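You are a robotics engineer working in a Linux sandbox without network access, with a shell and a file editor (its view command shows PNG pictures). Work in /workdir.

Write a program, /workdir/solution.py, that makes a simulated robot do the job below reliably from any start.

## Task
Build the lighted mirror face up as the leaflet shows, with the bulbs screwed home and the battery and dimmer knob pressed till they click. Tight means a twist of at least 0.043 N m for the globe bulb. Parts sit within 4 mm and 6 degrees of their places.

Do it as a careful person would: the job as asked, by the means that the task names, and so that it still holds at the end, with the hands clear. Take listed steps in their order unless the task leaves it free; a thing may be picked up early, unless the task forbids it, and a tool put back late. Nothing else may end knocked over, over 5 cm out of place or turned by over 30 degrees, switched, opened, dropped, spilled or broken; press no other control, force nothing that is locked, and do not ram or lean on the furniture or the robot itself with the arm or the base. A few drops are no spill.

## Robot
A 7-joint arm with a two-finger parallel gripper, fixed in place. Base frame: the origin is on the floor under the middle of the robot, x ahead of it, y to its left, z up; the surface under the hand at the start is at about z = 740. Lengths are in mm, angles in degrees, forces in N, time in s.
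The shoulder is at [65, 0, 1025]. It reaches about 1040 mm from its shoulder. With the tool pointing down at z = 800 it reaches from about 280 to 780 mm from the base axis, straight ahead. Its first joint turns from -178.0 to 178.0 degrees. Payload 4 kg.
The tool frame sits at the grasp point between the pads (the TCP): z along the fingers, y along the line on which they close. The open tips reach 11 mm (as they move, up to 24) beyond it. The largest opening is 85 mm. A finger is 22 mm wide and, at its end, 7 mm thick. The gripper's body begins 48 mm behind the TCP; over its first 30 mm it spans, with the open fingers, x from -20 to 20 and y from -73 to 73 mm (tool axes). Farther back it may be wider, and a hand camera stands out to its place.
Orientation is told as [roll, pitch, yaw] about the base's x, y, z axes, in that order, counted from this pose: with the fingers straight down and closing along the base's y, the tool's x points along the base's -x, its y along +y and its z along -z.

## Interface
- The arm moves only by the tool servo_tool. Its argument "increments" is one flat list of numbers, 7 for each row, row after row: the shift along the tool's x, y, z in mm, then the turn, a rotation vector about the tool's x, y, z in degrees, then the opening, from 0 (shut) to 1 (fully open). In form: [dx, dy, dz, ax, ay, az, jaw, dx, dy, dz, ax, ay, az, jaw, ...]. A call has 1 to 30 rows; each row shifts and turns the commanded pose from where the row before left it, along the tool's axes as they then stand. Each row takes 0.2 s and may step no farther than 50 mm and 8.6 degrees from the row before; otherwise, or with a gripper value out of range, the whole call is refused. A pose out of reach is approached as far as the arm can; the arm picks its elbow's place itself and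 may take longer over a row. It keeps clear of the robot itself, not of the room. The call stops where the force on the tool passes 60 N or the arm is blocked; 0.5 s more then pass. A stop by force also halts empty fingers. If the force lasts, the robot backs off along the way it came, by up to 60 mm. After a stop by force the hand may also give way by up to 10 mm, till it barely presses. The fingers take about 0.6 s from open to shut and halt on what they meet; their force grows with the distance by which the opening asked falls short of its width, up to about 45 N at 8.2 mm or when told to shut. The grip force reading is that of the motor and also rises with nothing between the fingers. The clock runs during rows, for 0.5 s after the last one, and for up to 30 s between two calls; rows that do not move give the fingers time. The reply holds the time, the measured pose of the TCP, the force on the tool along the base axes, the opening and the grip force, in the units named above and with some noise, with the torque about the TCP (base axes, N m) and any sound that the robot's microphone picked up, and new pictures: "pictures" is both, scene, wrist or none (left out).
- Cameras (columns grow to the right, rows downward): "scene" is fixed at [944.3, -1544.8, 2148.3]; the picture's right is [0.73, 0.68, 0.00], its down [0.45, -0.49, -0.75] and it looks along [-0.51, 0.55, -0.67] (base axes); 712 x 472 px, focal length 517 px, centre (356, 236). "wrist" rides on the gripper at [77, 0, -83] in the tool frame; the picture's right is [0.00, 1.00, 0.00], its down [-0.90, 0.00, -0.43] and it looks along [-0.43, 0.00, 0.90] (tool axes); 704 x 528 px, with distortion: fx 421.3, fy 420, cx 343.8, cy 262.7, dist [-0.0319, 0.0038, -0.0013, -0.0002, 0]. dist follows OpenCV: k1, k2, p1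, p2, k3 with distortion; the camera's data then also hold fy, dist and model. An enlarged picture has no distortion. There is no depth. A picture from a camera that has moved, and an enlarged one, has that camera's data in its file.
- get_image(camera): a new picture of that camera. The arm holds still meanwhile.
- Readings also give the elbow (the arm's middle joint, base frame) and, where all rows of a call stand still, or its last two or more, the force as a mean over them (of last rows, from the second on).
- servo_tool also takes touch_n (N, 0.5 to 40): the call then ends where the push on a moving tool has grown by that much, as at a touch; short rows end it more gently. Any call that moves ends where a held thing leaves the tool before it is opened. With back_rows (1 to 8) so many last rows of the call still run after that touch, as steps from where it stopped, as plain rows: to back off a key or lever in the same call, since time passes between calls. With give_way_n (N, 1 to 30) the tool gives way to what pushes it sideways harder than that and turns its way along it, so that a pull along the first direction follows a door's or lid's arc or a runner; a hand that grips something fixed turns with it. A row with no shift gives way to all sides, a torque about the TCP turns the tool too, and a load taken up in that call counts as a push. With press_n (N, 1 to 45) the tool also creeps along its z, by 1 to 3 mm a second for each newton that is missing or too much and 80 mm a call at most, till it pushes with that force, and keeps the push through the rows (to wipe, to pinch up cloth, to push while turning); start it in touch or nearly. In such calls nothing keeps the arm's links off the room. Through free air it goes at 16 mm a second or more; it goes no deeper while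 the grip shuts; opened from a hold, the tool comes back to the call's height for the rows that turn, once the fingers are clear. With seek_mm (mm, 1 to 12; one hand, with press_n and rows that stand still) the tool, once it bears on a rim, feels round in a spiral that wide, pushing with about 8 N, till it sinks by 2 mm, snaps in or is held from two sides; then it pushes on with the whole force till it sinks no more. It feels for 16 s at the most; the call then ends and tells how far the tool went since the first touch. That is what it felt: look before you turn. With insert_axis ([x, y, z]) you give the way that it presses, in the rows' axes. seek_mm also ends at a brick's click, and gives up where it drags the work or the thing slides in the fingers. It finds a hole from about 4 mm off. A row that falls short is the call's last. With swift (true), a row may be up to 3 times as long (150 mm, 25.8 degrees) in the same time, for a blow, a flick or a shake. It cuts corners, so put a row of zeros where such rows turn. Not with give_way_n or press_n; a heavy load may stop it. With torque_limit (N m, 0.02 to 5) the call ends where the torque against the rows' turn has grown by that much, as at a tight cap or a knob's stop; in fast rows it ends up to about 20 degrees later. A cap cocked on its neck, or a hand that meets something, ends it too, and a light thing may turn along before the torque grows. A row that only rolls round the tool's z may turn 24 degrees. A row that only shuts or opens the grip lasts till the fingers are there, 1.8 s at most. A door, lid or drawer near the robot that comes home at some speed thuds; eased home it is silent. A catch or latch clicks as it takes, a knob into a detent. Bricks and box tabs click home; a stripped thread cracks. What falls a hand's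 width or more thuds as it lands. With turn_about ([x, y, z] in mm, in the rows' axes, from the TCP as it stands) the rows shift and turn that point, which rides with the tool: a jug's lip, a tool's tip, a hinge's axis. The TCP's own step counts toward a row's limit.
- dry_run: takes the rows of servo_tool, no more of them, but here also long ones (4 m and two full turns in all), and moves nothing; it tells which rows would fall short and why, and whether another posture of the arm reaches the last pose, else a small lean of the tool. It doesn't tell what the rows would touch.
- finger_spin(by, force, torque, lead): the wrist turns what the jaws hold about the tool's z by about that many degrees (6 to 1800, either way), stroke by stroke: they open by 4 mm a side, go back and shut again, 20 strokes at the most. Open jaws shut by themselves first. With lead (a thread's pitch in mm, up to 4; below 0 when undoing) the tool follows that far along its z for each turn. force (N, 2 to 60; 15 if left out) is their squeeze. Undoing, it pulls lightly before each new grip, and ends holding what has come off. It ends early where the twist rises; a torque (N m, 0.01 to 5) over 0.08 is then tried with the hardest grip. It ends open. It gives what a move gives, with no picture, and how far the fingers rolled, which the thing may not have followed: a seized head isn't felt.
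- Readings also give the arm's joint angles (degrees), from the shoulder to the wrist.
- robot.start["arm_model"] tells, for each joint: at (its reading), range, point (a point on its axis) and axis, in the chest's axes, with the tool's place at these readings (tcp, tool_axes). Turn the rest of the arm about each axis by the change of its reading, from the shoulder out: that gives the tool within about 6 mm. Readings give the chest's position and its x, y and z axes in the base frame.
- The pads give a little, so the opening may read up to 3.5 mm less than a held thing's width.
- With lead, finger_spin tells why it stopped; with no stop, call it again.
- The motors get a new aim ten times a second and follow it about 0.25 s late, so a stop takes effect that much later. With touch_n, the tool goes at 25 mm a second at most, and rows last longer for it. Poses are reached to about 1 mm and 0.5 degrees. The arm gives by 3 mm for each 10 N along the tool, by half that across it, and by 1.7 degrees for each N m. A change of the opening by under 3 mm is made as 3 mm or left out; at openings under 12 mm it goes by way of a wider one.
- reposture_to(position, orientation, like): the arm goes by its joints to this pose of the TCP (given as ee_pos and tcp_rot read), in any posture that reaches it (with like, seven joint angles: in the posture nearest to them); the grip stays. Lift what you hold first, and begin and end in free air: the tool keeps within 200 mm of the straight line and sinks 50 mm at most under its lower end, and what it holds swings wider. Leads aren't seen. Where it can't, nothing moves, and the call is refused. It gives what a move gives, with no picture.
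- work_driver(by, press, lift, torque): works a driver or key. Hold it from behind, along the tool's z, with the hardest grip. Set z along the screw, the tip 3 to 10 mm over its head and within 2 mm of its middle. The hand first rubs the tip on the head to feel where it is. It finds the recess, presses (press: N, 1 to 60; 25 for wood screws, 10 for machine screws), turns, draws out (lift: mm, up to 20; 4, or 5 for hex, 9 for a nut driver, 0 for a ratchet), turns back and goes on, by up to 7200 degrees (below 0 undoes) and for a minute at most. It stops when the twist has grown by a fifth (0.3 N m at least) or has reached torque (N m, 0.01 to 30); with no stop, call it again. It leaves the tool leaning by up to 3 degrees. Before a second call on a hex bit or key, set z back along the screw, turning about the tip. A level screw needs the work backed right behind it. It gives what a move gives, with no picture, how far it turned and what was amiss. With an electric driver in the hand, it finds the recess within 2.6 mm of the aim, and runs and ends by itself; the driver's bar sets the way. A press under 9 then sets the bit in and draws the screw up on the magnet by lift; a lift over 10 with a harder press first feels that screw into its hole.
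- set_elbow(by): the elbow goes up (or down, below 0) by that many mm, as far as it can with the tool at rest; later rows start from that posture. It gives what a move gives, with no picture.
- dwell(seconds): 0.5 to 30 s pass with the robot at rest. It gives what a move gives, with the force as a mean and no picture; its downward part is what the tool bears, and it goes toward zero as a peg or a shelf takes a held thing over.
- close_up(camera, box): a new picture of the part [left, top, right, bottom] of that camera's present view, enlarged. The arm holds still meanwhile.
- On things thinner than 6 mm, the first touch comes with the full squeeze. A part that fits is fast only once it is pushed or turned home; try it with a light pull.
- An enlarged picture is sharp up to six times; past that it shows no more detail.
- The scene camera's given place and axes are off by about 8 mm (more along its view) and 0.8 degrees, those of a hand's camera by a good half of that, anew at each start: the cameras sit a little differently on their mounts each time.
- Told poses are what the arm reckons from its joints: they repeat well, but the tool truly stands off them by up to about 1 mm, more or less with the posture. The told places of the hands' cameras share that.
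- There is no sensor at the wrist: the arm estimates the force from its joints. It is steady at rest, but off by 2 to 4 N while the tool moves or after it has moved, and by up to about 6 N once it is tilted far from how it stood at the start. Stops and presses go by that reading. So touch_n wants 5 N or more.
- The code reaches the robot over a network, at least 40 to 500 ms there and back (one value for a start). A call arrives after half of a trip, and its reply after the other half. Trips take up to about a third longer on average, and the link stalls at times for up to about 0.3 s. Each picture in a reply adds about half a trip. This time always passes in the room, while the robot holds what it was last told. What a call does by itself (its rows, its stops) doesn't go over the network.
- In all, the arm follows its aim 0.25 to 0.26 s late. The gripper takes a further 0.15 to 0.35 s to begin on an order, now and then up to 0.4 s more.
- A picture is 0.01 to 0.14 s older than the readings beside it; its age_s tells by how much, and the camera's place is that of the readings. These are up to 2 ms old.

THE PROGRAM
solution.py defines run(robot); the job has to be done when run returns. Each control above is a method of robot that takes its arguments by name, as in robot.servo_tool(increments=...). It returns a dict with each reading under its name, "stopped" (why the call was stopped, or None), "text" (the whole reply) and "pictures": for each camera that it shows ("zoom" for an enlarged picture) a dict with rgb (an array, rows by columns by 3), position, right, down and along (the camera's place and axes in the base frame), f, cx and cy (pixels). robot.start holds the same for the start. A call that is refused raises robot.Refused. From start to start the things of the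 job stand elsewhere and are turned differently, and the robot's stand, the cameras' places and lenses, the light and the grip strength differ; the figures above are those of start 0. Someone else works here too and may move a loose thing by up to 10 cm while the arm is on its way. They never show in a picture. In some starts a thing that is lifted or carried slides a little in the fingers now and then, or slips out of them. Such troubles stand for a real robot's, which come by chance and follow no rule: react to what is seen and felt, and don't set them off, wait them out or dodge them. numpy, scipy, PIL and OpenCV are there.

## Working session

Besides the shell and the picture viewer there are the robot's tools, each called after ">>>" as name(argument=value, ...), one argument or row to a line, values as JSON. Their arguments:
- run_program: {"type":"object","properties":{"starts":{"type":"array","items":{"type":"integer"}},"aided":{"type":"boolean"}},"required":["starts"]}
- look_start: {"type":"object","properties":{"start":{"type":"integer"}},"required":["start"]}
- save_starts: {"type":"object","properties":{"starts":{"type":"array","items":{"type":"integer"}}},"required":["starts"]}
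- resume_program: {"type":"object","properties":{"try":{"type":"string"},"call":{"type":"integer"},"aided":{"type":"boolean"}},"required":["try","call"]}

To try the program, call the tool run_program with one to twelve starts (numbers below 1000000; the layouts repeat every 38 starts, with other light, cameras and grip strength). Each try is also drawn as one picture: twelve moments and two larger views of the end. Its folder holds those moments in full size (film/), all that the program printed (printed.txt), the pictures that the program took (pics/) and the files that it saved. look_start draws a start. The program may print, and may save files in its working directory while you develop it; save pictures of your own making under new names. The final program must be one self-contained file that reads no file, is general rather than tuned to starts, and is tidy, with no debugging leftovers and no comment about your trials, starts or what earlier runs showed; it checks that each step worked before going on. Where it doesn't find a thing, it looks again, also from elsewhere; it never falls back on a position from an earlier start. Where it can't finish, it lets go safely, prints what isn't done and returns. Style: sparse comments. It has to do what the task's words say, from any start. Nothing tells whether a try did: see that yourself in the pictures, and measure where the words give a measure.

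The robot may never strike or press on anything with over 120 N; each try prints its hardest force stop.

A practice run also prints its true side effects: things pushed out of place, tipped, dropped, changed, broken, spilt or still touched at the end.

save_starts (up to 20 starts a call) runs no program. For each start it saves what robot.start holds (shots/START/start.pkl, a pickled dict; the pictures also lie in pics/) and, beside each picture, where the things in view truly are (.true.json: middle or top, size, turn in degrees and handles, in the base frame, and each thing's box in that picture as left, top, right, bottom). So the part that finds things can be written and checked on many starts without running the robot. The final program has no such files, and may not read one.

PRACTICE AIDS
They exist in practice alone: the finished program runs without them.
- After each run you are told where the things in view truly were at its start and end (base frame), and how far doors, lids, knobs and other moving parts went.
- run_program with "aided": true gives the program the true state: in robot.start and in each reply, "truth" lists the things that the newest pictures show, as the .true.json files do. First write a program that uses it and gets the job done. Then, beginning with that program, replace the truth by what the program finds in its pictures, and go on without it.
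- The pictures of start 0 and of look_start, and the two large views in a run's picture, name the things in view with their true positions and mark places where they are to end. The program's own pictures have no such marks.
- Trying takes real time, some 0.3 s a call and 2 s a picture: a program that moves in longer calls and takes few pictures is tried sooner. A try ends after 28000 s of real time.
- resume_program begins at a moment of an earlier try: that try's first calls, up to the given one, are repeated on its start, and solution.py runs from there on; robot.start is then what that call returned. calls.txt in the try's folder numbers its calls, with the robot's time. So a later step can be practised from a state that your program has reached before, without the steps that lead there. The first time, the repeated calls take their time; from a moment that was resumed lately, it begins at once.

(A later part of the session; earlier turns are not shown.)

>>> run_program(
  starts=[114,115,116,117,118,119,120,121,122,123,124,125],
  aided=false,
)

```text
start 114: the program ran to its end; ended at 1443 s after 499 calls; force stops 0; side effects: none; picture: runs/038_start114/film.png
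truly, at the start (base frame, mm): mirror housing middle [330.0, 542.0, 777.0], turned -45.0 degrees; mirror pane middle [103.0, 733.0, 771.0], turned -45.0 degrees; trim ring middle [492.0, 151.0, 753.0], turned -10.0 degrees; trim ring middle [428.0, 340.0, 753.0], turned 18.0 degrees; trim ring middle [505.0, 232.0, 753.0], turned 43.0 degrees; trim ring middle [327.0, 339.0, 753.0], turned -105.0 degrees; trim ring middle [429.0, 226.0, 753.0], turned -78.0 degrees; trim ring middle [569.0, 250.0, 753.0], turned -136.0 degrees; battery pack middle [217.0, 386.0, 754.0], turned 179.0 degrees; globe bulb middle [460.0, 411.0, 775.0], turned -45.0 degrees; globe bulb middle [510.0, 361.0, 775.0], turned -45.0 degrees; globe bulb middle [559.0, 312.0, 775.0], turned -45.0 degrees; globe bulb middle [592.0, 484.0, 756.0], turned 76.0 degrees; globe bulb middle [559.0, 411.0, 775.0], turned -45.0 degrees; globe bulb middle [655.0, 348.0, 762.0], turned 24.0 degrees; project board middle [305.0, 517.0, 755.0], turned -45.0 degrees
truly, at the end (base frame, mm): mirror housing middle [330.0, 542.0, 777.0], turned -45.0 degrees; mirror pane middle [328.0, 542.0, 787.0], turned -45.0 degrees; trim ring middle [255.0, 616.0, 796.0], turned -162.0 degrees; trim ring middle [207.0, 568.0, 796.0], turned 108.0 degrees; trim ring middle [404.0, 467.0, 796.0], turned -121.0 degrees; trim ring middle [304.0, 665.0, 796.0], turned 35.0 degrees; trim ring middle [452.0, 516.0, 796.0], turned 113.0 degrees; trim ring middle [356.0, 419.0, 796.0], turned -90.0 degrees; globe bulb middle [304.0, 664.0, 821.0], turned -43.0 degrees; globe bulb middle [452.0, 515.0, 821.0], turned -89.0 degrees; globe bulb middle [256.0, 616.0, 821.0], turned 123.0 degrees; globe bulb middle [355.0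, 419.0, 821.0], turned -161.0 degrees; globe bulb middle [207.0, 568.0, 821.0], turned -46.0 degrees; globe bulb middle [404.0, 467.0, 821.0], turned -122.0 degrees; black dimmer knob middle [277.0, 490.0, 797.0], turned -51.0 degrees; project board middle [305.0, 517.0, 755.0], turned -45.0 degrees
The mirror is built.

start 115: the program ran to its end; ended at 1386 s after 461 calls; force stops 0; side effects: none; picture: runs/038_start115/film.png
truly, at the start (base frame, mm): mirror housing middle [330.0, 471.0, 777.0], turned -45.0 degrees; mirror pane middle [103.0, 662.0, 771.0], turned -45.0 degrees; trim ring middle [423.0, 283.0, 753.0], turned -57.0 degrees; trim ring middle [406.0, 211.0, 753.0], turned -158.0 degrees; trim ring middle [497.0, 202.0, 753.0], turned 126.0 degrees; trim ring middle [582.0, 187.0, 753.0], turned -147.0 degrees; trim ring middle [459.0, 146.0, 753.0], turned -45.0 degrees; battery pack middle [197.0, 337.0, 754.0], turned -131.0 degrees; globe bulb middle [358.0, 161.0, 757.0], turned 135.0 degrees; globe bulb middle [510.0, 291.0, 775.0], turned -45.0 degrees; globe bulb middle [510.0, 113.0, 762.0], turned -105.0 degrees; globe bulb middle [595.0, 469.0, 756.0], turned -171.0 degrees; globe bulb middle [559.0, 340.0, 775.0], turned -45.0 degrees; globe bulb middle [609.0, 291.0, 775.0], turned -45.0 degrees
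truly, at the end (base frame, mm): mirror housing middle [330.0, 471.0, 777.0], turned -45.0 degrees; mirror pane middle [330.0, 472.0, 787.0], turned -45.0 degrees; trim ring middle [404.0, 397.0, 796.0], turned 122.0 degrees; trim ring middle [304.0, 594.0, 796.0], turned 37.0 degrees; trim ring middle [208.0, 498.0, 796.0], turned 154.0 degrees; trim ring middle [452.0, 445.0, 796.0], turned -121.0 degrees; trim ring middle [356.0, 349.0, 796.0], turned -14.0 degrees; trim ring middle [256.0, 546.0, 796.0], turned -15.0 degrees; globe bulb middle [304.0, 593.0, 821.0], turned -168.0 degrees; globe bulb middle [256.0, 545.0, 821.0], turned 122.0 degrees; globe bulb middle [452.0, 445.0, 821.0], turned -169.0 degrees; globe bulb middle [355.0, 349.0, 821.0], turned 125.0 degrees; globe bulb middle [404.0, 397.0, 821.0], turned 31.0 degrees; globe bulb middle [207.0, 498.0, 821.0], turned -60.0 degrees; black dimmer knob middle [277.0, 419.0, 797.0], turned 18.0 degrees; project board middle [305.0, 446.0, 755.0], turned -45.0 degrees
The mirror is built.

start 116: the program ran to its end; ended at 1449 s after 519 calls; force stops 0; side effects: none; picture: runs/038_start116/film.png
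truly, at the start (base frame, mm): mirror housing middle [365.0, 506.0, 777.0], turned -45.0 degrees; mirror pane middle [139.0, 697.0, 771.0], turned -45.0 degrees; trim ring middle [671.0, 233.0, 753.0], turned 86.0 degrees; trim ring middle [494.0, 278.0, 753.0], turned -45.0 degrees; trim ring middle [573.0, 221.0, 753.0], turned 122.0 degrees; trim ring middle [434.0, 149.0, 747.0], turned 71.0 degrees; trim ring middle [397.0, 242.0, 753.0], turned 48.0 degrees; trim ring middle [543.0, 157.0, 753.0], turned -136.0 degrees; battery pack middle [334.0, 280.0, 754.0], turned -122.0 degrees; globe bulb middle [424.0, 364.0, 762.0], turned -135.0 degrees; globe bulb middle [487.0, 202.0, 762.0], turned 122.0 degrees; globe bulb middle [595.0, 276.0, 775.0], turned -45.0 degrees; globe bulb middle [701.0, 389.0, 756.0], turned -64.0 degrees; globe bulb middle [595.0, 375.0, 775.0], turned -45.0 degrees; globe bulb middle [644.0, 326.0, 775.0], turned -45.0 degrees; black dimmer knob middle [131.0, 513.0, 754.0], turned 4.0 degrees
truly, at the end (base frame, mm): mirror housing middle [364.0, 507.0, 777.0], turned -45.0 degrees; mirror pane middle [365.0, 508.0, 787.0], turned -46.0 degrees; trim ring middle [391.0, 384.0, 796.0], turned -105.0 degrees; trim ring middle [439.0, 433.0, 796.0], turned -46.0 degrees; trim ring middle [242.0, 534.0, 796.0], turned 92.0 degrees; trim ring middle [339.0, 629.0, 796.0], turned 115.0 degrees; trim ring middle [486.0, 480.0, 796.0], turned 49.0 degrees; trim ring middle [291.0, 582.0, 796.0], turned -122.0 degrees; globe bulb middle [487.0, 480.0, 821.0], turned -133.0 degrees; globe bulb middle [339.0, 629.0, 821.0], turned -18.0 degrees; globe bulb middle [291.0, 581.0, 821.0], turned -74.0 degrees; globe bulb middle [390.0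, 384.0, 821.0], turned 124.0 degrees; globe bulb middle [438.0, 432.0, 821.0], turned -74.0 degrees; globe bulb middle [242.0, 534.0, 821.0], turned 120.0 degrees; black dimmer knob middle [312.0, 455.0, 797.0], turned -11.0 degrees; project board middle [340.0, 482.0, 755.0], turned -45.0 degrees
The mirror is built.

start 117: the program ran to its end; ended at 1331 s after 496 calls; force stops 0; side effects: none; picture: runs/038_start117/film.png
truly, at the start (base frame, mm): mirror housing middle [365.0, 436.0, 777.0], turned -45.0 degrees; mirror pane middle [139.0, 626.0, 771.0], turned -45.0 degrees; trim ring middle [322.0, 195.0, 750.0], turned 14.0 degrees; trim ring middle [494.0, 207.0, 753.0], turned -45.0 degrees; trim ring middle [622.0, 156.0, 753.0], turned 121.0 degrees; trim ring middle [602.0, 84.0, 753.0], turned 176.0 degrees; trim ring middle [436.0, 127.0, 753.0], turned -44.0 degrees; trim ring middle [494.0, 111.0, 753.0], turned -45.0 degrees; battery pack middle [200.0, 354.0, 754.0], turned -172.0 degrees; globe bulb middle [401.0, 208.0, 762.0], turned -69.0 degrees; globe bulb middle [502.0, 50.0, 761.0], turned -176.0 degrees; globe bulb middle [595.0, 206.0, 775.0], turned -45.0 degrees; globe bulb middle [545.0, 354.0, 775.0], turned -45.0 degrees; globe bulb middle [696.0, 373.0, 756.0], turned 161.0 degrees; globe bulb middle [545.0, 255.0, 775.0], turned -44.0 degrees; black dimmer knob middle [154.0, 420.0, 754.0], turned -17.0 degrees
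truly, at the end (base frame, mm): mirror housing middle [365.0, 434.0, 777.0], turned -46.0 degrees; mirror pane middle [365.0, 436.0, 787.0], turned -46.0 degrees; trim ring middle [340.0, 557.0, 796.0], turned -69.0 degrees; trim ring middle [438.0, 359.0, 796.0], turned -86.0 degrees; trim ring middle [389.0, 311.0, 796.0], turned 178.0 degrees; trim ring middle [243.0, 462.0, 796.0], turned 26.0 degrees; trim ring middle [487.0, 407.0, 796.0], turned 136.0 degrees; trim ring middle [291.0, 510.0, 796.0], turned 127.0 degrees; globe bulb middle [340.0, 557.0, 821.0], turned -17.0 degrees; globe bulb middle [487.0, 407.0, 821.0], turned -70.0 degrees; globe bulb middle [438.0, 359.0, 821.0], turned 91.0 degrees; globe bulb middle [243.0, 462.0, 821.0], turned 75.0 degrees; globe bulb middle [390.0, 311.0, 821.0], turned -26.0 degrees; globe bulb middle [291.0, 509.0, 821.0], turned 122.0 degrees; black dimmer knob middle [312.0, 382.0, 797.0], turned -33.0 degrees; project board middle [340.0, 411.0, 755.0], turned -45.0 degrees
The mirror is built.

start 118: the program ran to its end; ended at 1334 s after 539 calls; force stops 0; side effects: none; picture: runs/038_start118/film.png
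truly, at the start (base frame, mm): mirror housing middle [436.0, 506.0, 777.0], turned -45.0 degrees; mirror pane middle [209.0, 697.0, 771.0], turned -45.0 degrees; trim ring middle [451.0, 257.0, 753.0], turned -102.0 degrees; trim ring middle [565.0, 278.0, 753.0], turned -45.0 degrees; trim ring middle [617.0, 246.0, 753.0], turned 23.0 degrees; trim ring middle [575.0, 97.0, 752.0], turned -77.0 degrees; trim ring middle [517.0, 230.0, 753.0], turned -45.0 degrees; trim ring middle [565.0, 182.0, 753.0], turned -45.0 degrees; battery pack middle [356.0, 318.0, 754.0], turned 1.0 degrees; globe bulb middle [660.0, 177.0, 762.0], turned -129.0 degrees; globe bulb middle [616.0, 326.0, 775.0], turned -45.0 degrees; globe bulb middle [665.0, 276.0, 775.0], turned -45.0 degrees; globe bulb middle [616.0, 425.0, 775.0], turned -45.0 degrees; globe bulb middle [716.0, 431.0, 756.0], turned 53.0 degrees; globe bulb middle [715.0, 326.0, 775.0], turned -45.0 degrees; black dimmer knob middle [253.0, 411.0, 751.0], turned -21.0 degrees
truly, at the end (base frame, mm): mirror housing middle [435.0, 505.0, 777.0], turned -45.0 degrees; mirror pane middle [435.0, 506.0, 787.0], turned -46.0 degrees; trim ring middle [410.0, 628.0, 796.0], turned 135.0 degrees; trim ring middle [312.0, 532.0, 796.0], turned 59.0 degrees; trim ring middle [461.0, 382.0, 796.0], turned 114.0 degrees; trim ring middle [361.0, 579.0, 796.0], turned -91.0 degrees; trim ring middle [558.0, 479.0, 796.0], turned 135.0 degrees; trim ring middle [508.0, 430.0, 796.0], turned -43.0 degrees; globe bulb middle [313.0, 532.0, 821.0], turned 175.0 degrees; globe bulb middle [409.0, 627.0, 821.0], turned 4.0 degrees; globe bulb middle [557.0, 478.0, 821.0], turned 90.0 degrees; globe bulb middle [361.0, 580.0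, 821.0], turned 45.0 degrees; globe bulb middle [460.0, 382.0, 821.0], turned 131.0 degrees; globe bulb middle [509.0, 430.0, 821.0], turned 107.0 degrees; black dimmer knob middle [382.0, 453.0, 797.0], turned -21.0 degrees; project board middle [411.0, 481.0, 755.0], turned -45.0 degrees
The mirror is built.

start 119: the program ran to its end; ended at 1367 s after 544 calls; force stops 0; side effects: none; picture: runs/038_start119/film.png
truly, at the start (base frame, mm): mirror housing middle [360.0, 594.0, 777.0], turned -45.0 degrees; mirror pane middle [133.0, 785.0, 771.0], turned -45.0 degrees; trim ring middle [374.0, 280.0, 747.0], turned -109.0 degrees; trim ring middle [495.0, 380.0, 753.0], turned -73.0 degrees; trim ring middle [544.0, 252.0, 753.0], turned -133.0 degrees; trim ring middle [201.0, 488.0, 753.0], turned -37.0 degrees; trim ring middle [451.0, 326.0, 753.0], turned 45.0 degrees; trim ring middle [477.0, 259.0, 753.0], turned -32.0 degrees; battery pack middle [175.0, 566.0, 754.0], turned -110.0 degrees; globe bulb middle [430.0, 418.0, 762.0], turned -175.0 degrees; globe bulb middle [541.0, 414.0, 775.0], turned -45.0 degrees; globe bulb middle [563.0, 326.0, 763.0], turned 134.0 degrees; globe bulb middle [540.0, 513.0, 775.0], turned -45.0 degrees; globe bulb middle [590.0, 464.0, 775.0], turned -45.0 degrees; globe bulb middle [664.0, 381.0, 762.0], turned -143.0 degrees; black dimmer knob middle [61.0, 643.0, 754.0], turned 131.0 degrees
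truly, at the end (base frame, mm): mirror housing middle [359.0, 594.0, 777.0], turned -45.0 degrees; mirror pane middle [359.0, 595.0, 787.0], turned -45.0 degrees; trim ring middle [332.0, 716.0, 796.0], turned -110.0 degrees; trim ring middle [387.0, 472.0, 796.0], turned -88.0 degrees; trim ring middle [434.0, 520.0, 796.0], turned -132.0 degrees; trim ring middle [285.0, 668.0, 796.0], turned 145.0 degrees; trim ring middle [237.0, 620.0, 796.0], turned -180.0 degrees; trim ring middle [482.0, 569.0, 796.0], turned 118.0 degrees; globe bulb middle [434.0, 520.0, 821.0], turned -78.0 degrees; globe bulb middle [482.0, 569.0, 821.0], turned -178.0 degrees; globe bulb middle [333.0, 716.0, 821.0], turned -124.0 degrees; globe bulb middle [285.0, 668.0, 821.0], turned -164.0 degrees; globe bulb middle [237.0, 620.0, 821.0], turned 122.0 degrees; globe bulb middle [386.0, 472.0, 821.0], turned -54.0 degrees; black dimmer knob middle [307.0, 542.0, 797.0], turned -161.0 degrees; project board middle [335.0, 569.0, 755.0], turned -45.0 degrees
The mirror is built.

start 120: the program ran to its end; ended at 231 s after 169 calls; force stops 0; side effects: none; picture: runs/038_start120/film.png
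truly, at the start (base frame, mm): mirror housing middle [400.0, 542.0, 777.0], turned -45.0 degrees; mirror pane middle [174.0, 733.0, 771.0], turned -45.0 degrees; trim ring middle [482.0, 361.0, 753.0], turned -45.0 degrees; trim ring middle [599.0, 286.0, 753.0], turned 162.0 degrees; trim ring middle [584.0, 194.0, 753.0], turned 156.0 degrees; trim ring middle [421.0, 289.0, 753.0], turned 103.0 degrees; trim ring middle [508.0, 263.0, 753.0], turned -42.0 degrees; trim ring middle [530.0, 217.0, 753.0], turned -45.0 degrees; battery pack middle [342.0, 395.0, 754.0], turned 118.0 degrees; globe bulb middle [531.0, 411.0, 775.0], turned -45.0 degrees; globe bulb middle [581.0, 361.0, 775.0], turned -45.0 degrees; globe bulb middle [716.0, 322.0, 763.0], turned -60.0 degrees; globe bulb middle [736.0, 422.0, 756.0], turned 43.0 degrees; globe bulb middle [630.0, 411.0, 775.0], turned -45.0 degrees; globe bulb middle [637.0, 232.0, 762.0], turned -13.0 degrees; black dimmer knob middle [176.0, 486.0, 748.0], turned 149.0 degrees
truly, at the end (base frame, mm): mirror housing middle [470.0, 644.0, 777.0], turned -71.0 degrees; mirror pane middle [471.0, 645.0, 787.0], turned -70.0 degrees; trim ring middle [482.0, 361.0, 753.0], turned -45.0 degrees; trim ring middle [584.0, 194.0, 753.0], turned 156.0 degrees; trim ring middle [436.0, 305.0, 764.0], turned 180.0 degrees; trim ring middle [508.0, 263.0, 753.0], turned -42.0 degrees; trim ring middle [530.0, 217.0, 753.0], turned -45.0 degrees; globe bulb middle [531.0, 411.0, 775.0], turned -45.0 degrees; globe bulb middle [581.0, 361.0, 775.0], turned -45.0 degrees; globe bulb middle [716.0, 323.0, 763.0], turned -60.0 degrees; globe bulb middle [736.0, 422.0, 756.0], turned 43.0 degrees; globe bulb middle [630.0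, 411.0, 775.0], turned -45.0 degrees; globe bulb middle [637.0, 232.0, 762.0], turned -13.0 degrees; mirror leaflet middle [634.0, 798.0, 873.0], turned -56.0 degrees; project board middle [376.0, 517.0, 755.0], turned -45.0 degrees
Not done: ring 1 and all that follows it in the leaflet (no view of the ring).

start 121: the program ran to its end; ended at 1286 s after 476 calls; force stops 0; side effects: none; picture: runs/038_start121/film.png
truly, at the start (base frame, mm): mirror housing middle [383.0, 476.0, 777.0], turned -44.0 degrees; mirror pane middle [154.0, 663.0, 771.0], turned -44.0 degrees; trim ring middle [370.0, 296.0, 753.0], turned 24.0 degrees; trim ring middle [512.0, 270.0, 753.0], turned 149.0 degrees; trim ring middle [577.0, 190.0, 753.0], turned 125.0 degrees; trim ring middle [489.0, 94.0, 750.0], turned -22.0 degrees; trim ring middle [469.0, 201.0, 753.0], turned -44.0 degrees; trim ring middle [518.0, 154.0, 753.0], turned -44.0 degrees; battery pack middle [225.0, 379.0, 754.0], turned 15.0 degrees; globe bulb middle [516.0, 347.0, 775.0], turned -44.0 degrees; globe bulb middle [566.0, 299.0, 775.0], turned -44.0 degrees; globe bulb middle [645.0, 225.0, 766.0], turned -101.0 degrees; globe bulb middle [758.0, 337.0, 756.0], turned 19.0 degrees; globe bulb middle [671.0, 378.0, 765.0], turned 23.0 degrees; globe bulb middle [665.0, 300.0, 775.0], turned -44.0 degrees; project board middle [359.0, 451.0, 755.0], turned -44.0 degrees
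truly, at the end (base frame, mm): mirror housing middle [384.0, 476.0, 777.0], turned -44.0 degrees; mirror pane middle [383.0, 476.0, 787.0], turned -44.0 degrees; trim ring middle [261.0, 500.0, 796.0], turned -91.0 degrees; trim ring middle [412.0, 353.0, 796.0], turned 124.0 degrees; trim ring middle [507.0, 452.0, 796.0], turned -81.0 degrees; trim ring middle [308.0, 549.0, 796.0], turned -136.0 degrees; trim ring middle [460.0, 402.0, 796.0], turned 106.0 degrees; globe bulb middle [356.0, 597.0, 821.0], turned 95.0 degrees; globe bulb middle [506.0, 451.0, 821.0], turned -87.0 degrees; globe bulb middle [261.0, 500.0, 821.0], turned -17.0 degrees; globe bulb middle [459.0, 402.0, 821.0], turned -90.0 degrees; globe bulb middle [411.0, 354.0, 821.0], turned -44.0 degrees; globe bulb middle [308.0, 549.0, 821.0], turned -71.0 degrees; black dimmer knob middle [332.0, 422.0, 797.0], turned 70.0 degrees; project board middle [359.0, 451.0, 755.0], turned -44.0 degrees; mirror leaflet middle [515.0, 700.0, 873.0], turned -44.0 degrees
The mirror is built.

start 122: the program ran to its end; ended at 1393 s after 474 calls; force stops 0; side effects: none; picture: runs/038_start122/film.png
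truly, at the start (base frame, mm): mirror housing middle [330.0, 542.0, 777.0], turned -45.0 degrees; mirror pane middle [103.0, 733.0, 771.0], turned -45.0 degrees; trim ring middle [375.0, 216.0, 750.0], turned 3.0 degrees; trim ring middle [438.0, 320.0, 753.0], turned -112.0 degrees; trim ring middle [515.0, 197.0, 753.0], turned -64.0 degrees; trim ring middle [167.0, 485.0, 753.0], turned -56.0 degrees; trim ring middle [411.0, 265.0, 753.0], turned -45.0 degrees; trim ring middle [459.0, 217.0, 753.0], turned -45.0 degrees; battery pack middle [229.0, 361.0, 752.0], turned -49.0 degrees; globe bulb middle [460.0, 411.0, 775.0], turned -45.0 degrees; globe bulb middle [510.0, 361.0, 775.0], turned -45.0 degrees; globe bulb middle [573.0, 271.0, 766.0], turned -93.0 degrees; globe bulb middle [676.0, 427.0, 756.0], turned -16.0 degrees; globe bulb middle [559.0, 411.0, 775.0], turned -45.0 degrees; globe bulb middle [669.0, 296.0, 762.0], turned -88.0 degrees; black dimmer knob middle [319.0, 344.0, 754.0], turned -49.0 degrees
truly, at the end (base frame, mm): mirror housing middle [329.0, 542.0, 777.0], turned -45.0 degrees; mirror pane middle [329.0, 543.0, 787.0], turned -45.0 degrees; trim ring middle [302.0, 664.0, 796.0], turned 136.0 degrees; trim ring middle [207.0, 567.0, 796.0], turned 14.0 degrees; trim ring middle [404.0, 468.0, 796.0], turned -33.0 degrees; trim ring middle [355.0, 420.0, 796.0], turned 95.0 degrees; trim ring middle [254.0, 617.0, 796.0], turned -15.0 degrees; globe bulb middle [303.0, 664.0, 821.0], turned 89.0 degrees; globe bulb middle [451.0, 516.0, 821.0], turned 92.0 degrees; globe bulb middle [355.0, 419.0, 821.0], turned -16.0 degrees; globe bulb middle [403.0, 468.0, 821.0], turned -56.0 degrees; globe bulb middle [255.0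, 616.0, 821.0], turned 17.0 degrees; globe bulb middle [207.0, 568.0, 821.0], turned 163.0 degrees; black dimmer knob middle [277.0, 489.0, 797.0], turned 35.0 degrees; project board middle [305.0, 517.0, 755.0], turned -45.0 degrees; mirror leaflet middle [515.0, 696.0, 873.0], turned -45.0 degrees
The mirror is built.

start 123: the program ran to its end; ended at 1324 s after 483 calls; force stops 0; side effects: none; picture: runs/038_start123/film.png
truly, at the start (base frame, mm): mirror housing middle [365.0, 506.0, 777.0], turned -45.0 degrees; mirror pane middle [139.0, 697.0, 771.0], turned -45.0 degrees; trim ring middle [432.0, 346.0, 753.0], turned 27.0 degrees; trim ring middle [478.0, 308.0, 753.0], turned -150.0 degrees; trim ring middle [515.0, 213.0, 753.0], turned 146.0 degrees; trim ring middle [381.0, 209.0, 750.0], turned -161.0 degrees; trim ring middle [446.0, 230.0, 753.0], turned -45.0 degrees; trim ring middle [552.0, 158.0, 753.0], turned 131.0 degrees; battery pack middle [234.0, 366.0, 753.0], turned -122.0 degrees; globe bulb middle [629.0, 229.0, 762.0], turned 66.0 degrees; globe bulb middle [545.0, 326.0, 775.0], turned -45.0 degrees; globe bulb middle [595.0, 276.0, 775.0], turned -45.0 degrees; globe bulb middle [725.0, 277.0, 762.0], turned -145.0 degrees; globe bulb middle [684.0, 462.0, 756.0], turned -164.0 degrees; globe bulb middle [471.0, 151.0, 762.0], turned -98.0 degrees; black dimmer knob middle [194.0, 420.0, 754.0], turned 105.0 degrees
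truly, at the end (base frame, mm): mirror housing middle [364.0, 507.0, 777.0], turned -45.0 degrees; mirror pane middle [364.0, 508.0, 787.0], turned -45.0 degrees; trim ring middle [438.0, 432.0, 796.0], turned 178.0 degrees; trim ring middle [390.0, 384.0, 796.0], turned -74.0 degrees; trim ring middle [290.0, 580.0, 796.0], turned -2.0 degrees; trim ring middle [338.0, 628.0, 796.0], turned -41.0 degrees; trim ring middle [486.0, 480.0, 796.0], turned 106.0 degrees; trim ring middle [242.0, 532.0, 796.0], turned -95.0 degrees; globe bulb middle [439.0, 432.0, 821.0], turned -39.0 degrees; globe bulb middle [487.0, 480.0, 821.0], turned -88.0 degrees; globe bulb middle [290.0, 581.0, 821.0], turned 122.0 degrees; globe bulb middle [242.0, 533.0, 821.0], turned 11.0 degrees; globe bulb middle [390.0, 384.0, 821.0], turned -32.0 degrees; globe bulb middle [338.0, 629.0, 821.0], turned -41.0 degrees; black dimmer knob middle [312.0, 454.0, 797.0], turned 90.0 degrees; project board middle [340.0, 482.0, 755.0], turned -45.0 degrees
The mirror is built.

start 124: the program ran to its end; ended at 1250 s after 502 calls; force stops 0; side effects: none; picture: runs/038_start124/film.png
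truly, at the start (base frame, mm): mirror housing middle [400.0, 542.0, 777.0], turned -45.0 degrees; mirror pane middle [174.0, 733.0, 771.0], turned -45.0 degrees; trim ring middle [464.0, 359.0, 753.0], turned 99.0 degrees; trim ring middle [530.0, 313.0, 753.0], turned -45.0 degrees; trim ring middle [583.0, 199.0, 753.0], turned 10.0 degrees; trim ring middle [467.0, 187.0, 747.0], turned -106.0 degrees; trim ring middle [438.0, 252.0, 753.0], turned 159.0 degrees; trim ring middle [513.0, 233.0, 753.0], turned 162.0 degrees; battery pack middle [287.0, 436.0, 754.0], turned -103.0 degrees; globe bulb middle [386.0, 369.0, 762.0], turned 32.0 degrees; globe bulb middle [581.0, 361.0, 775.0], turned -45.0 degrees; globe bulb middle [552.0, 150.0, 762.0], turned -23.0 degrees; globe bulb middle [690.0, 287.0, 762.0], turned -124.0 degrees; globe bulb middle [630.0, 411.0, 775.0], turned -45.0 degrees; globe bulb middle [789.0, 438.0, 756.0], turned 179.0 degrees; black dimmer knob middle [379.0, 280.0, 748.0], turned 160.0 degrees
truly, at the end (base frame, mm): mirror housing middle [400.0, 540.0, 777.0], turned -45.0 degrees; mirror pane middle [400.0, 541.0, 787.0], turned -46.0 degrees; trim ring middle [474.0, 466.0, 796.0], turned 153.0 degrees; trim ring middle [426.0, 418.0, 796.0], turned 90.0 degrees; trim ring middle [278.0, 567.0, 796.0], turned -4.0 degrees; trim ring middle [523.0, 514.0, 796.0], turned 156.0 degrees; trim ring middle [327.0, 614.0, 796.0], turned 12.0 degrees; globe bulb middle [374.0, 663.0, 821.0], turned -147.0 degrees; globe bulb middle [326.0, 615.0, 821.0], turned 121.0 degrees; globe bulb middle [522.0, 514.0, 821.0], turned 163.0 degrees; globe bulb middle [426.0, 418.0, 821.0], turned -31.0 degrees; globe bulb middle [474.0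, 466.0, 821.0], turned -45.0 degrees; globe bulb middle [278.0, 567.0, 821.0], turned 139.0 degrees; black dimmer knob middle [347.0, 488.0, 797.0], turned 175.0 degrees; project board middle [375.0, 517.0, 755.0], turned -45.0 degrees; mirror leaflet middle [602.0, 684.0, 873.0], turned -46.0 degrees
The mirror is built.

start 125: the program ran to its end; ended at 1442 s after 563 calls; force stops 0; side effects: none; picture: runs/038_start125/film.png
truly, at the start (base frame, mm): mirror housing middle [400.0, 542.0, 777.0], turned -45.0 degrees; mirror pane middle [174.0, 733.0, 771.0], turned -45.0 degrees; trim ring middle [375.0, 368.0, 753.0], turned -148.0 degrees; trim ring middle [511.0, 212.0, 753.0], turned 143.0 degrees; trim ring middle [578.0, 265.0, 753.0], turned -45.0 degrees; trim ring middle [641.0, 211.0, 753.0], turned 179.0 degrees; trim ring middle [452.0, 240.0, 753.0], turned 155.0 degrees; trim ring middle [541.0, 159.0, 753.0], turned 165.0 degrees; battery pack middle [289.0, 395.0, 754.0], turned 31.0 degrees; globe bulb middle [440.0, 323.0, 762.0], turned -6.0 degrees; globe bulb middle [518.0, 328.0, 762.0], turned 58.0 degrees; globe bulb middle [630.0, 312.0, 775.0], turned -45.0 degrees; globe bulb middle [721.0, 424.0, 756.0], turned -124.0 degrees; globe bulb middle [630.0, 411.0, 775.0], turned -45.0 degrees; globe bulb middle [680.0, 361.0, 775.0], turned -45.0 degrees; black dimmer knob middle [189.0, 517.0, 754.0], turned -129.0 degrees
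truly, at the end (base frame, mm): mirror housing middle [401.0, 542.0, 777.0], turned -45.0 degrees; mirror pane middle [400.0, 543.0, 787.0], turned -46.0 degrees; trim ring middle [523.0, 516.0, 796.0], turned 165.0 degrees; trim ring middle [327.0, 617.0, 796.0], turned 174.0 degrees; trim ring middle [278.0, 569.0, 796.0], turned -15.0 degrees; trim ring middle [427.0, 419.0, 796.0], turned 179.0 degrees; trim ring middle [375.0, 664.0, 796.0], turned 65.0 degrees; trim ring middle [475.0, 468.0, 796.0], turned -135.0 degrees; globe bulb middle [278.0, 569.0, 821.0], turned 134.0 degrees; globe bulb middle [375.0, 664.0, 821.0], turned -165.0 degrees; globe bulb middle [523.0, 515.0, 821.0], turned -29.0 degrees; globe bulb middle [426.0, 419.0, 821.0], turned -33.0 degrees; globe bulb middle [327.0, 617.0, 821.0], turned -74.0 degrees; globe bulb middle [474.0, 467.0, 821.0], turned 1.0 degrees; black dimmer knob middle [348.0, 490.0, 797.0], turned -99.0 degrees; project board middle [375.0, 517.0, 755.0], turned -45.0 degrees
The mirror is built.
```

View /workdir/runs/038_start120/film.png

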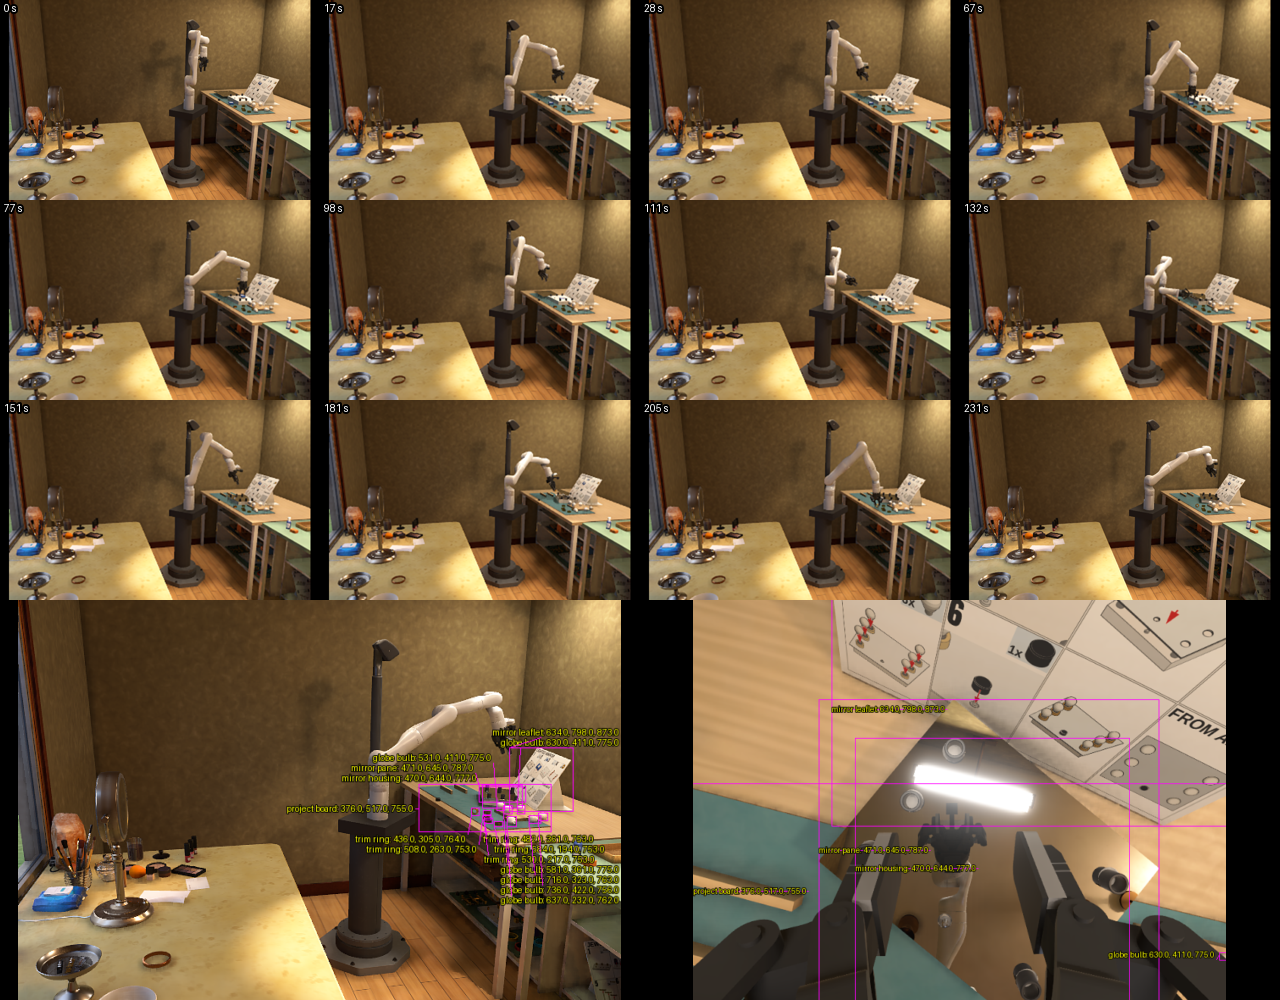

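```bash
cd /workdir && ls runs/038_start120 runs/038_start120/pics | head -120; cat runs/038_start120/printed.txt; cut -c1-220 runs/038_start120/calls.txt | sed -n 60,170p
```

```text
runs/038_start120:
calls.txt
film
film.png
pics
printed.txt
solution.py

runs/038_start120/pics:
000_scene.json
000_scene.png
000_wrist.json
000_wrist.png
003_wrist.json
003_wrist.png
007_wrist.json
007_wrist.png
011_wrist.json
011_wrist.png
014_wrist.json
014_wrist.png
018_wrist.json
018_wrist.png
022_wrist.json
022_wrist.png
025_wrist.json
025_wrist.png
029_wrist.json
029_wrist.png
032_wrist.json
032_wrist.png
035_wrist.json
035_wrist.png
039_wrist.json
039_wrist.png
042_wrist.json
042_wrist.png
046_wrist.json
046_wrist.png
055_wrist.json
055_wrist.png
058_wrist.json
058_wrist.png
076_wrist.json
076_wrist.png
080_wrist.json
080_wrist.png
083_wrist.json
083_wrist.png
093_wrist.json
093_wrist.png
114_wrist.json
114_wrist.png
117_wrist.json
117_wrist.png
120_wrist.json
120_wrist.png
131_wrist.json
131_wrist.png
135_wrist.json
135_wrist.png
143_wrist.json
143_wrist.png
146_wrist.json
146_wrist.png
149_wrist.json
149_wrist.png
152_wrist.json
152_wrist.png
156_wrist.json
156_wrist.png
159_wrist.json
159_wrist.png
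163_wrist.json
163_wrist.png
171_wrist.json
171_wrist.png
173_wrist.json
173_wrist.png
178_wrist.json
178_wrist.png
182_wrist.json
182_wrist.png
186_wrist.json
186_wrist.png
190_wrist.json
190_wrist.png
194_wrist.json
194_wrist.png
Not done: ring 1 and all that follows it in the leaflet (no view of the ring).
60 89.8 s servo_tool
61 91.4 s servo_tool
62 92.6 s servo_tool
63 93.9 s servo_tool
64 94.0 s get_image
65 94.4 s dry_run
66 97.6 s servo_tool
67 97.7 s get_image
68 98.0 s dry_run
69 99.8 s servo_tool
70 99.9 s get_image
71 103.0 s dry_run
72 103.2 s dry_run
73 103.9 s dry_run
74 104.0 s dry_run
75 110.8 s servo_tool
76 112.7 s servo_tool
77 113.9 s servo_tool
78 114.0 s get_image
79 116.6 s servo_tool
80 117.9 s servo_tool
81 121.7 s servo_tool
82 124.3 s servo_tool
83 128.0 s servo_tool
84 129.2 s servo_tool
85 130.9 s servo_tool
86 132.1 s servo_tool
87 136.2 s servo_tool
88 137.0 s servo_tool
89 138.8 s servo_tool
90 140.1 s servo_tool
91 140.2 s dry_run
92 147.0 s servo_tool
93 150.6 s servo_tool
94 150.7 s get_image
95 150.9 s dry_run
96 152.8 s servo_tool
97 152.9 s get_image
98 154.3 s dry_run
99 156.9 s servo_tool
100 157.1 s get_image
101 158.0 s servo_tool
102 159.8 s servo_tool
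103 161.7 s servo_tool
104 163.1 s servo_tool
105 163.3 s dry_run
106 164.8 s servo_tool
107 166.0 s servo_tool
108 166.2 s dry_run
109 168.1 s servo_tool
110 168.2 s get_image
111 170.1 s dry_run
112 172.2 s servo_tool
113 172.3 s get_image
114 173.3 s servo_tool
115 175.1 s servo_tool
116 176.8 s servo_tool
117 178.4 s servo_tool
118 178.6 s dry_run
119 181.2 s servo_tool
120 181.4 s get_image
121 181.9 s dry_run
122 183.0 s servo_tool
123 183.1 s get_image
124 183.8 s dry_run
125 186.5 s servo_tool
126 186.6 s get_image
127 186.9 s dry_run
128 188.8 s servo_tool
129 189.0 s get_image
130 193.3 s dry_run
131 195.2 s servo_tool
132 195.4 s get_image
133 195.6 s dry_run
134 197.4 s servo_tool
135 197.6 s get_image
136 199.4 s servo_tool
137 199.6 s dry_run
138 203.1 s servo_tool
139 203.2 s get_image
140 205.0 s servo_tool
141 206.1 s servo_tool
142 207.3 s servo_tool
143 208.8 s servo_tool
144 208.9 s dry_run
145 211.3 s servo_tool
146 211.5 s get_image
147 212.6 s servo_tool
148 212.7 s get_image
149 214.9 s servo_tool
150 215.0 s dry_run
151 218.1 s servo_tool
152 218.3 s get_image
153 219.7 s servo_tool
154 219.9 s dry_run
155 220.7 s servo_tool
156 220.9 s get_image
157 222.5 s servo_tool
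158 222.7 s dry_run
159 223.5 s servo_tool
160 223.6 s get_image
161 225.2 s servo_tool
162 225.4 s dry_run
163 226.2 s servo_tool
164 226.4 s get_image
165 227.8 s servo_tool
166 228.0 s dry_run
167 228.8 s servo_tool
168 228.9 s get_image
169 231.4 s servo_tool
```

```bash
cd /workdir && cat > /tmp/tile.py <<'E'
import sys,cv2,numpy as np,glob
run,cols,scale=sys.argv[1],int(sys.argv[2]),float(sys.argv[3])
ims=[]
for n in sys.argv[4:]:
    im=cv2.imread(f'/workdir/runs/{run}/pics/{int(n):03d}_wrist.png'); im=cv2.resize(im,None,fx=scale,fy=scale,interpolation=cv2.INTER_AREA)
    cv2.putText(im,n,(5,20),0,0.7,(0,255,255),2); ims.append(im)
while len(ims)%cols: ims.append(0*ims[0])
cv2.imwrite('/tmp/a.png',np.vstack([np.hstack(ims[i:i+cols]) for i in range(0,len(ims),cols)]))
E
python /tmp/tile.py 038_start120 4 0.55 80 83 93 114 117 120 131 135 143 146 149 152 156 159 163 171 173 178 182 194; ls runs/038_start120/film; cat runs/038_start120/pics/114_wrist.json
```

```text
00_0s.png
01_17s.png
02_28s.png
03_67s.png
04_77s.png
05_98s.png
06_111s.png
07_132s.png
08_151s.png
09_181s.png
10_205s.png
11_231s.png
{"position": [407.8, 446.3, 1076.2], "right": [0.5957, -0.7896, -0.1476], "down": [-0.7949, -0.6059, 0.0336], "along": [-0.116, 0.0972, -0.9885], "f": 421.3, "cx": 343.8, "cy": 262.7, "fy": 420.0, "dist": [-0.0319, 0.0038, -0.0013, -0.0002, 0], "model": "radial", "age_s": 0.047}
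```

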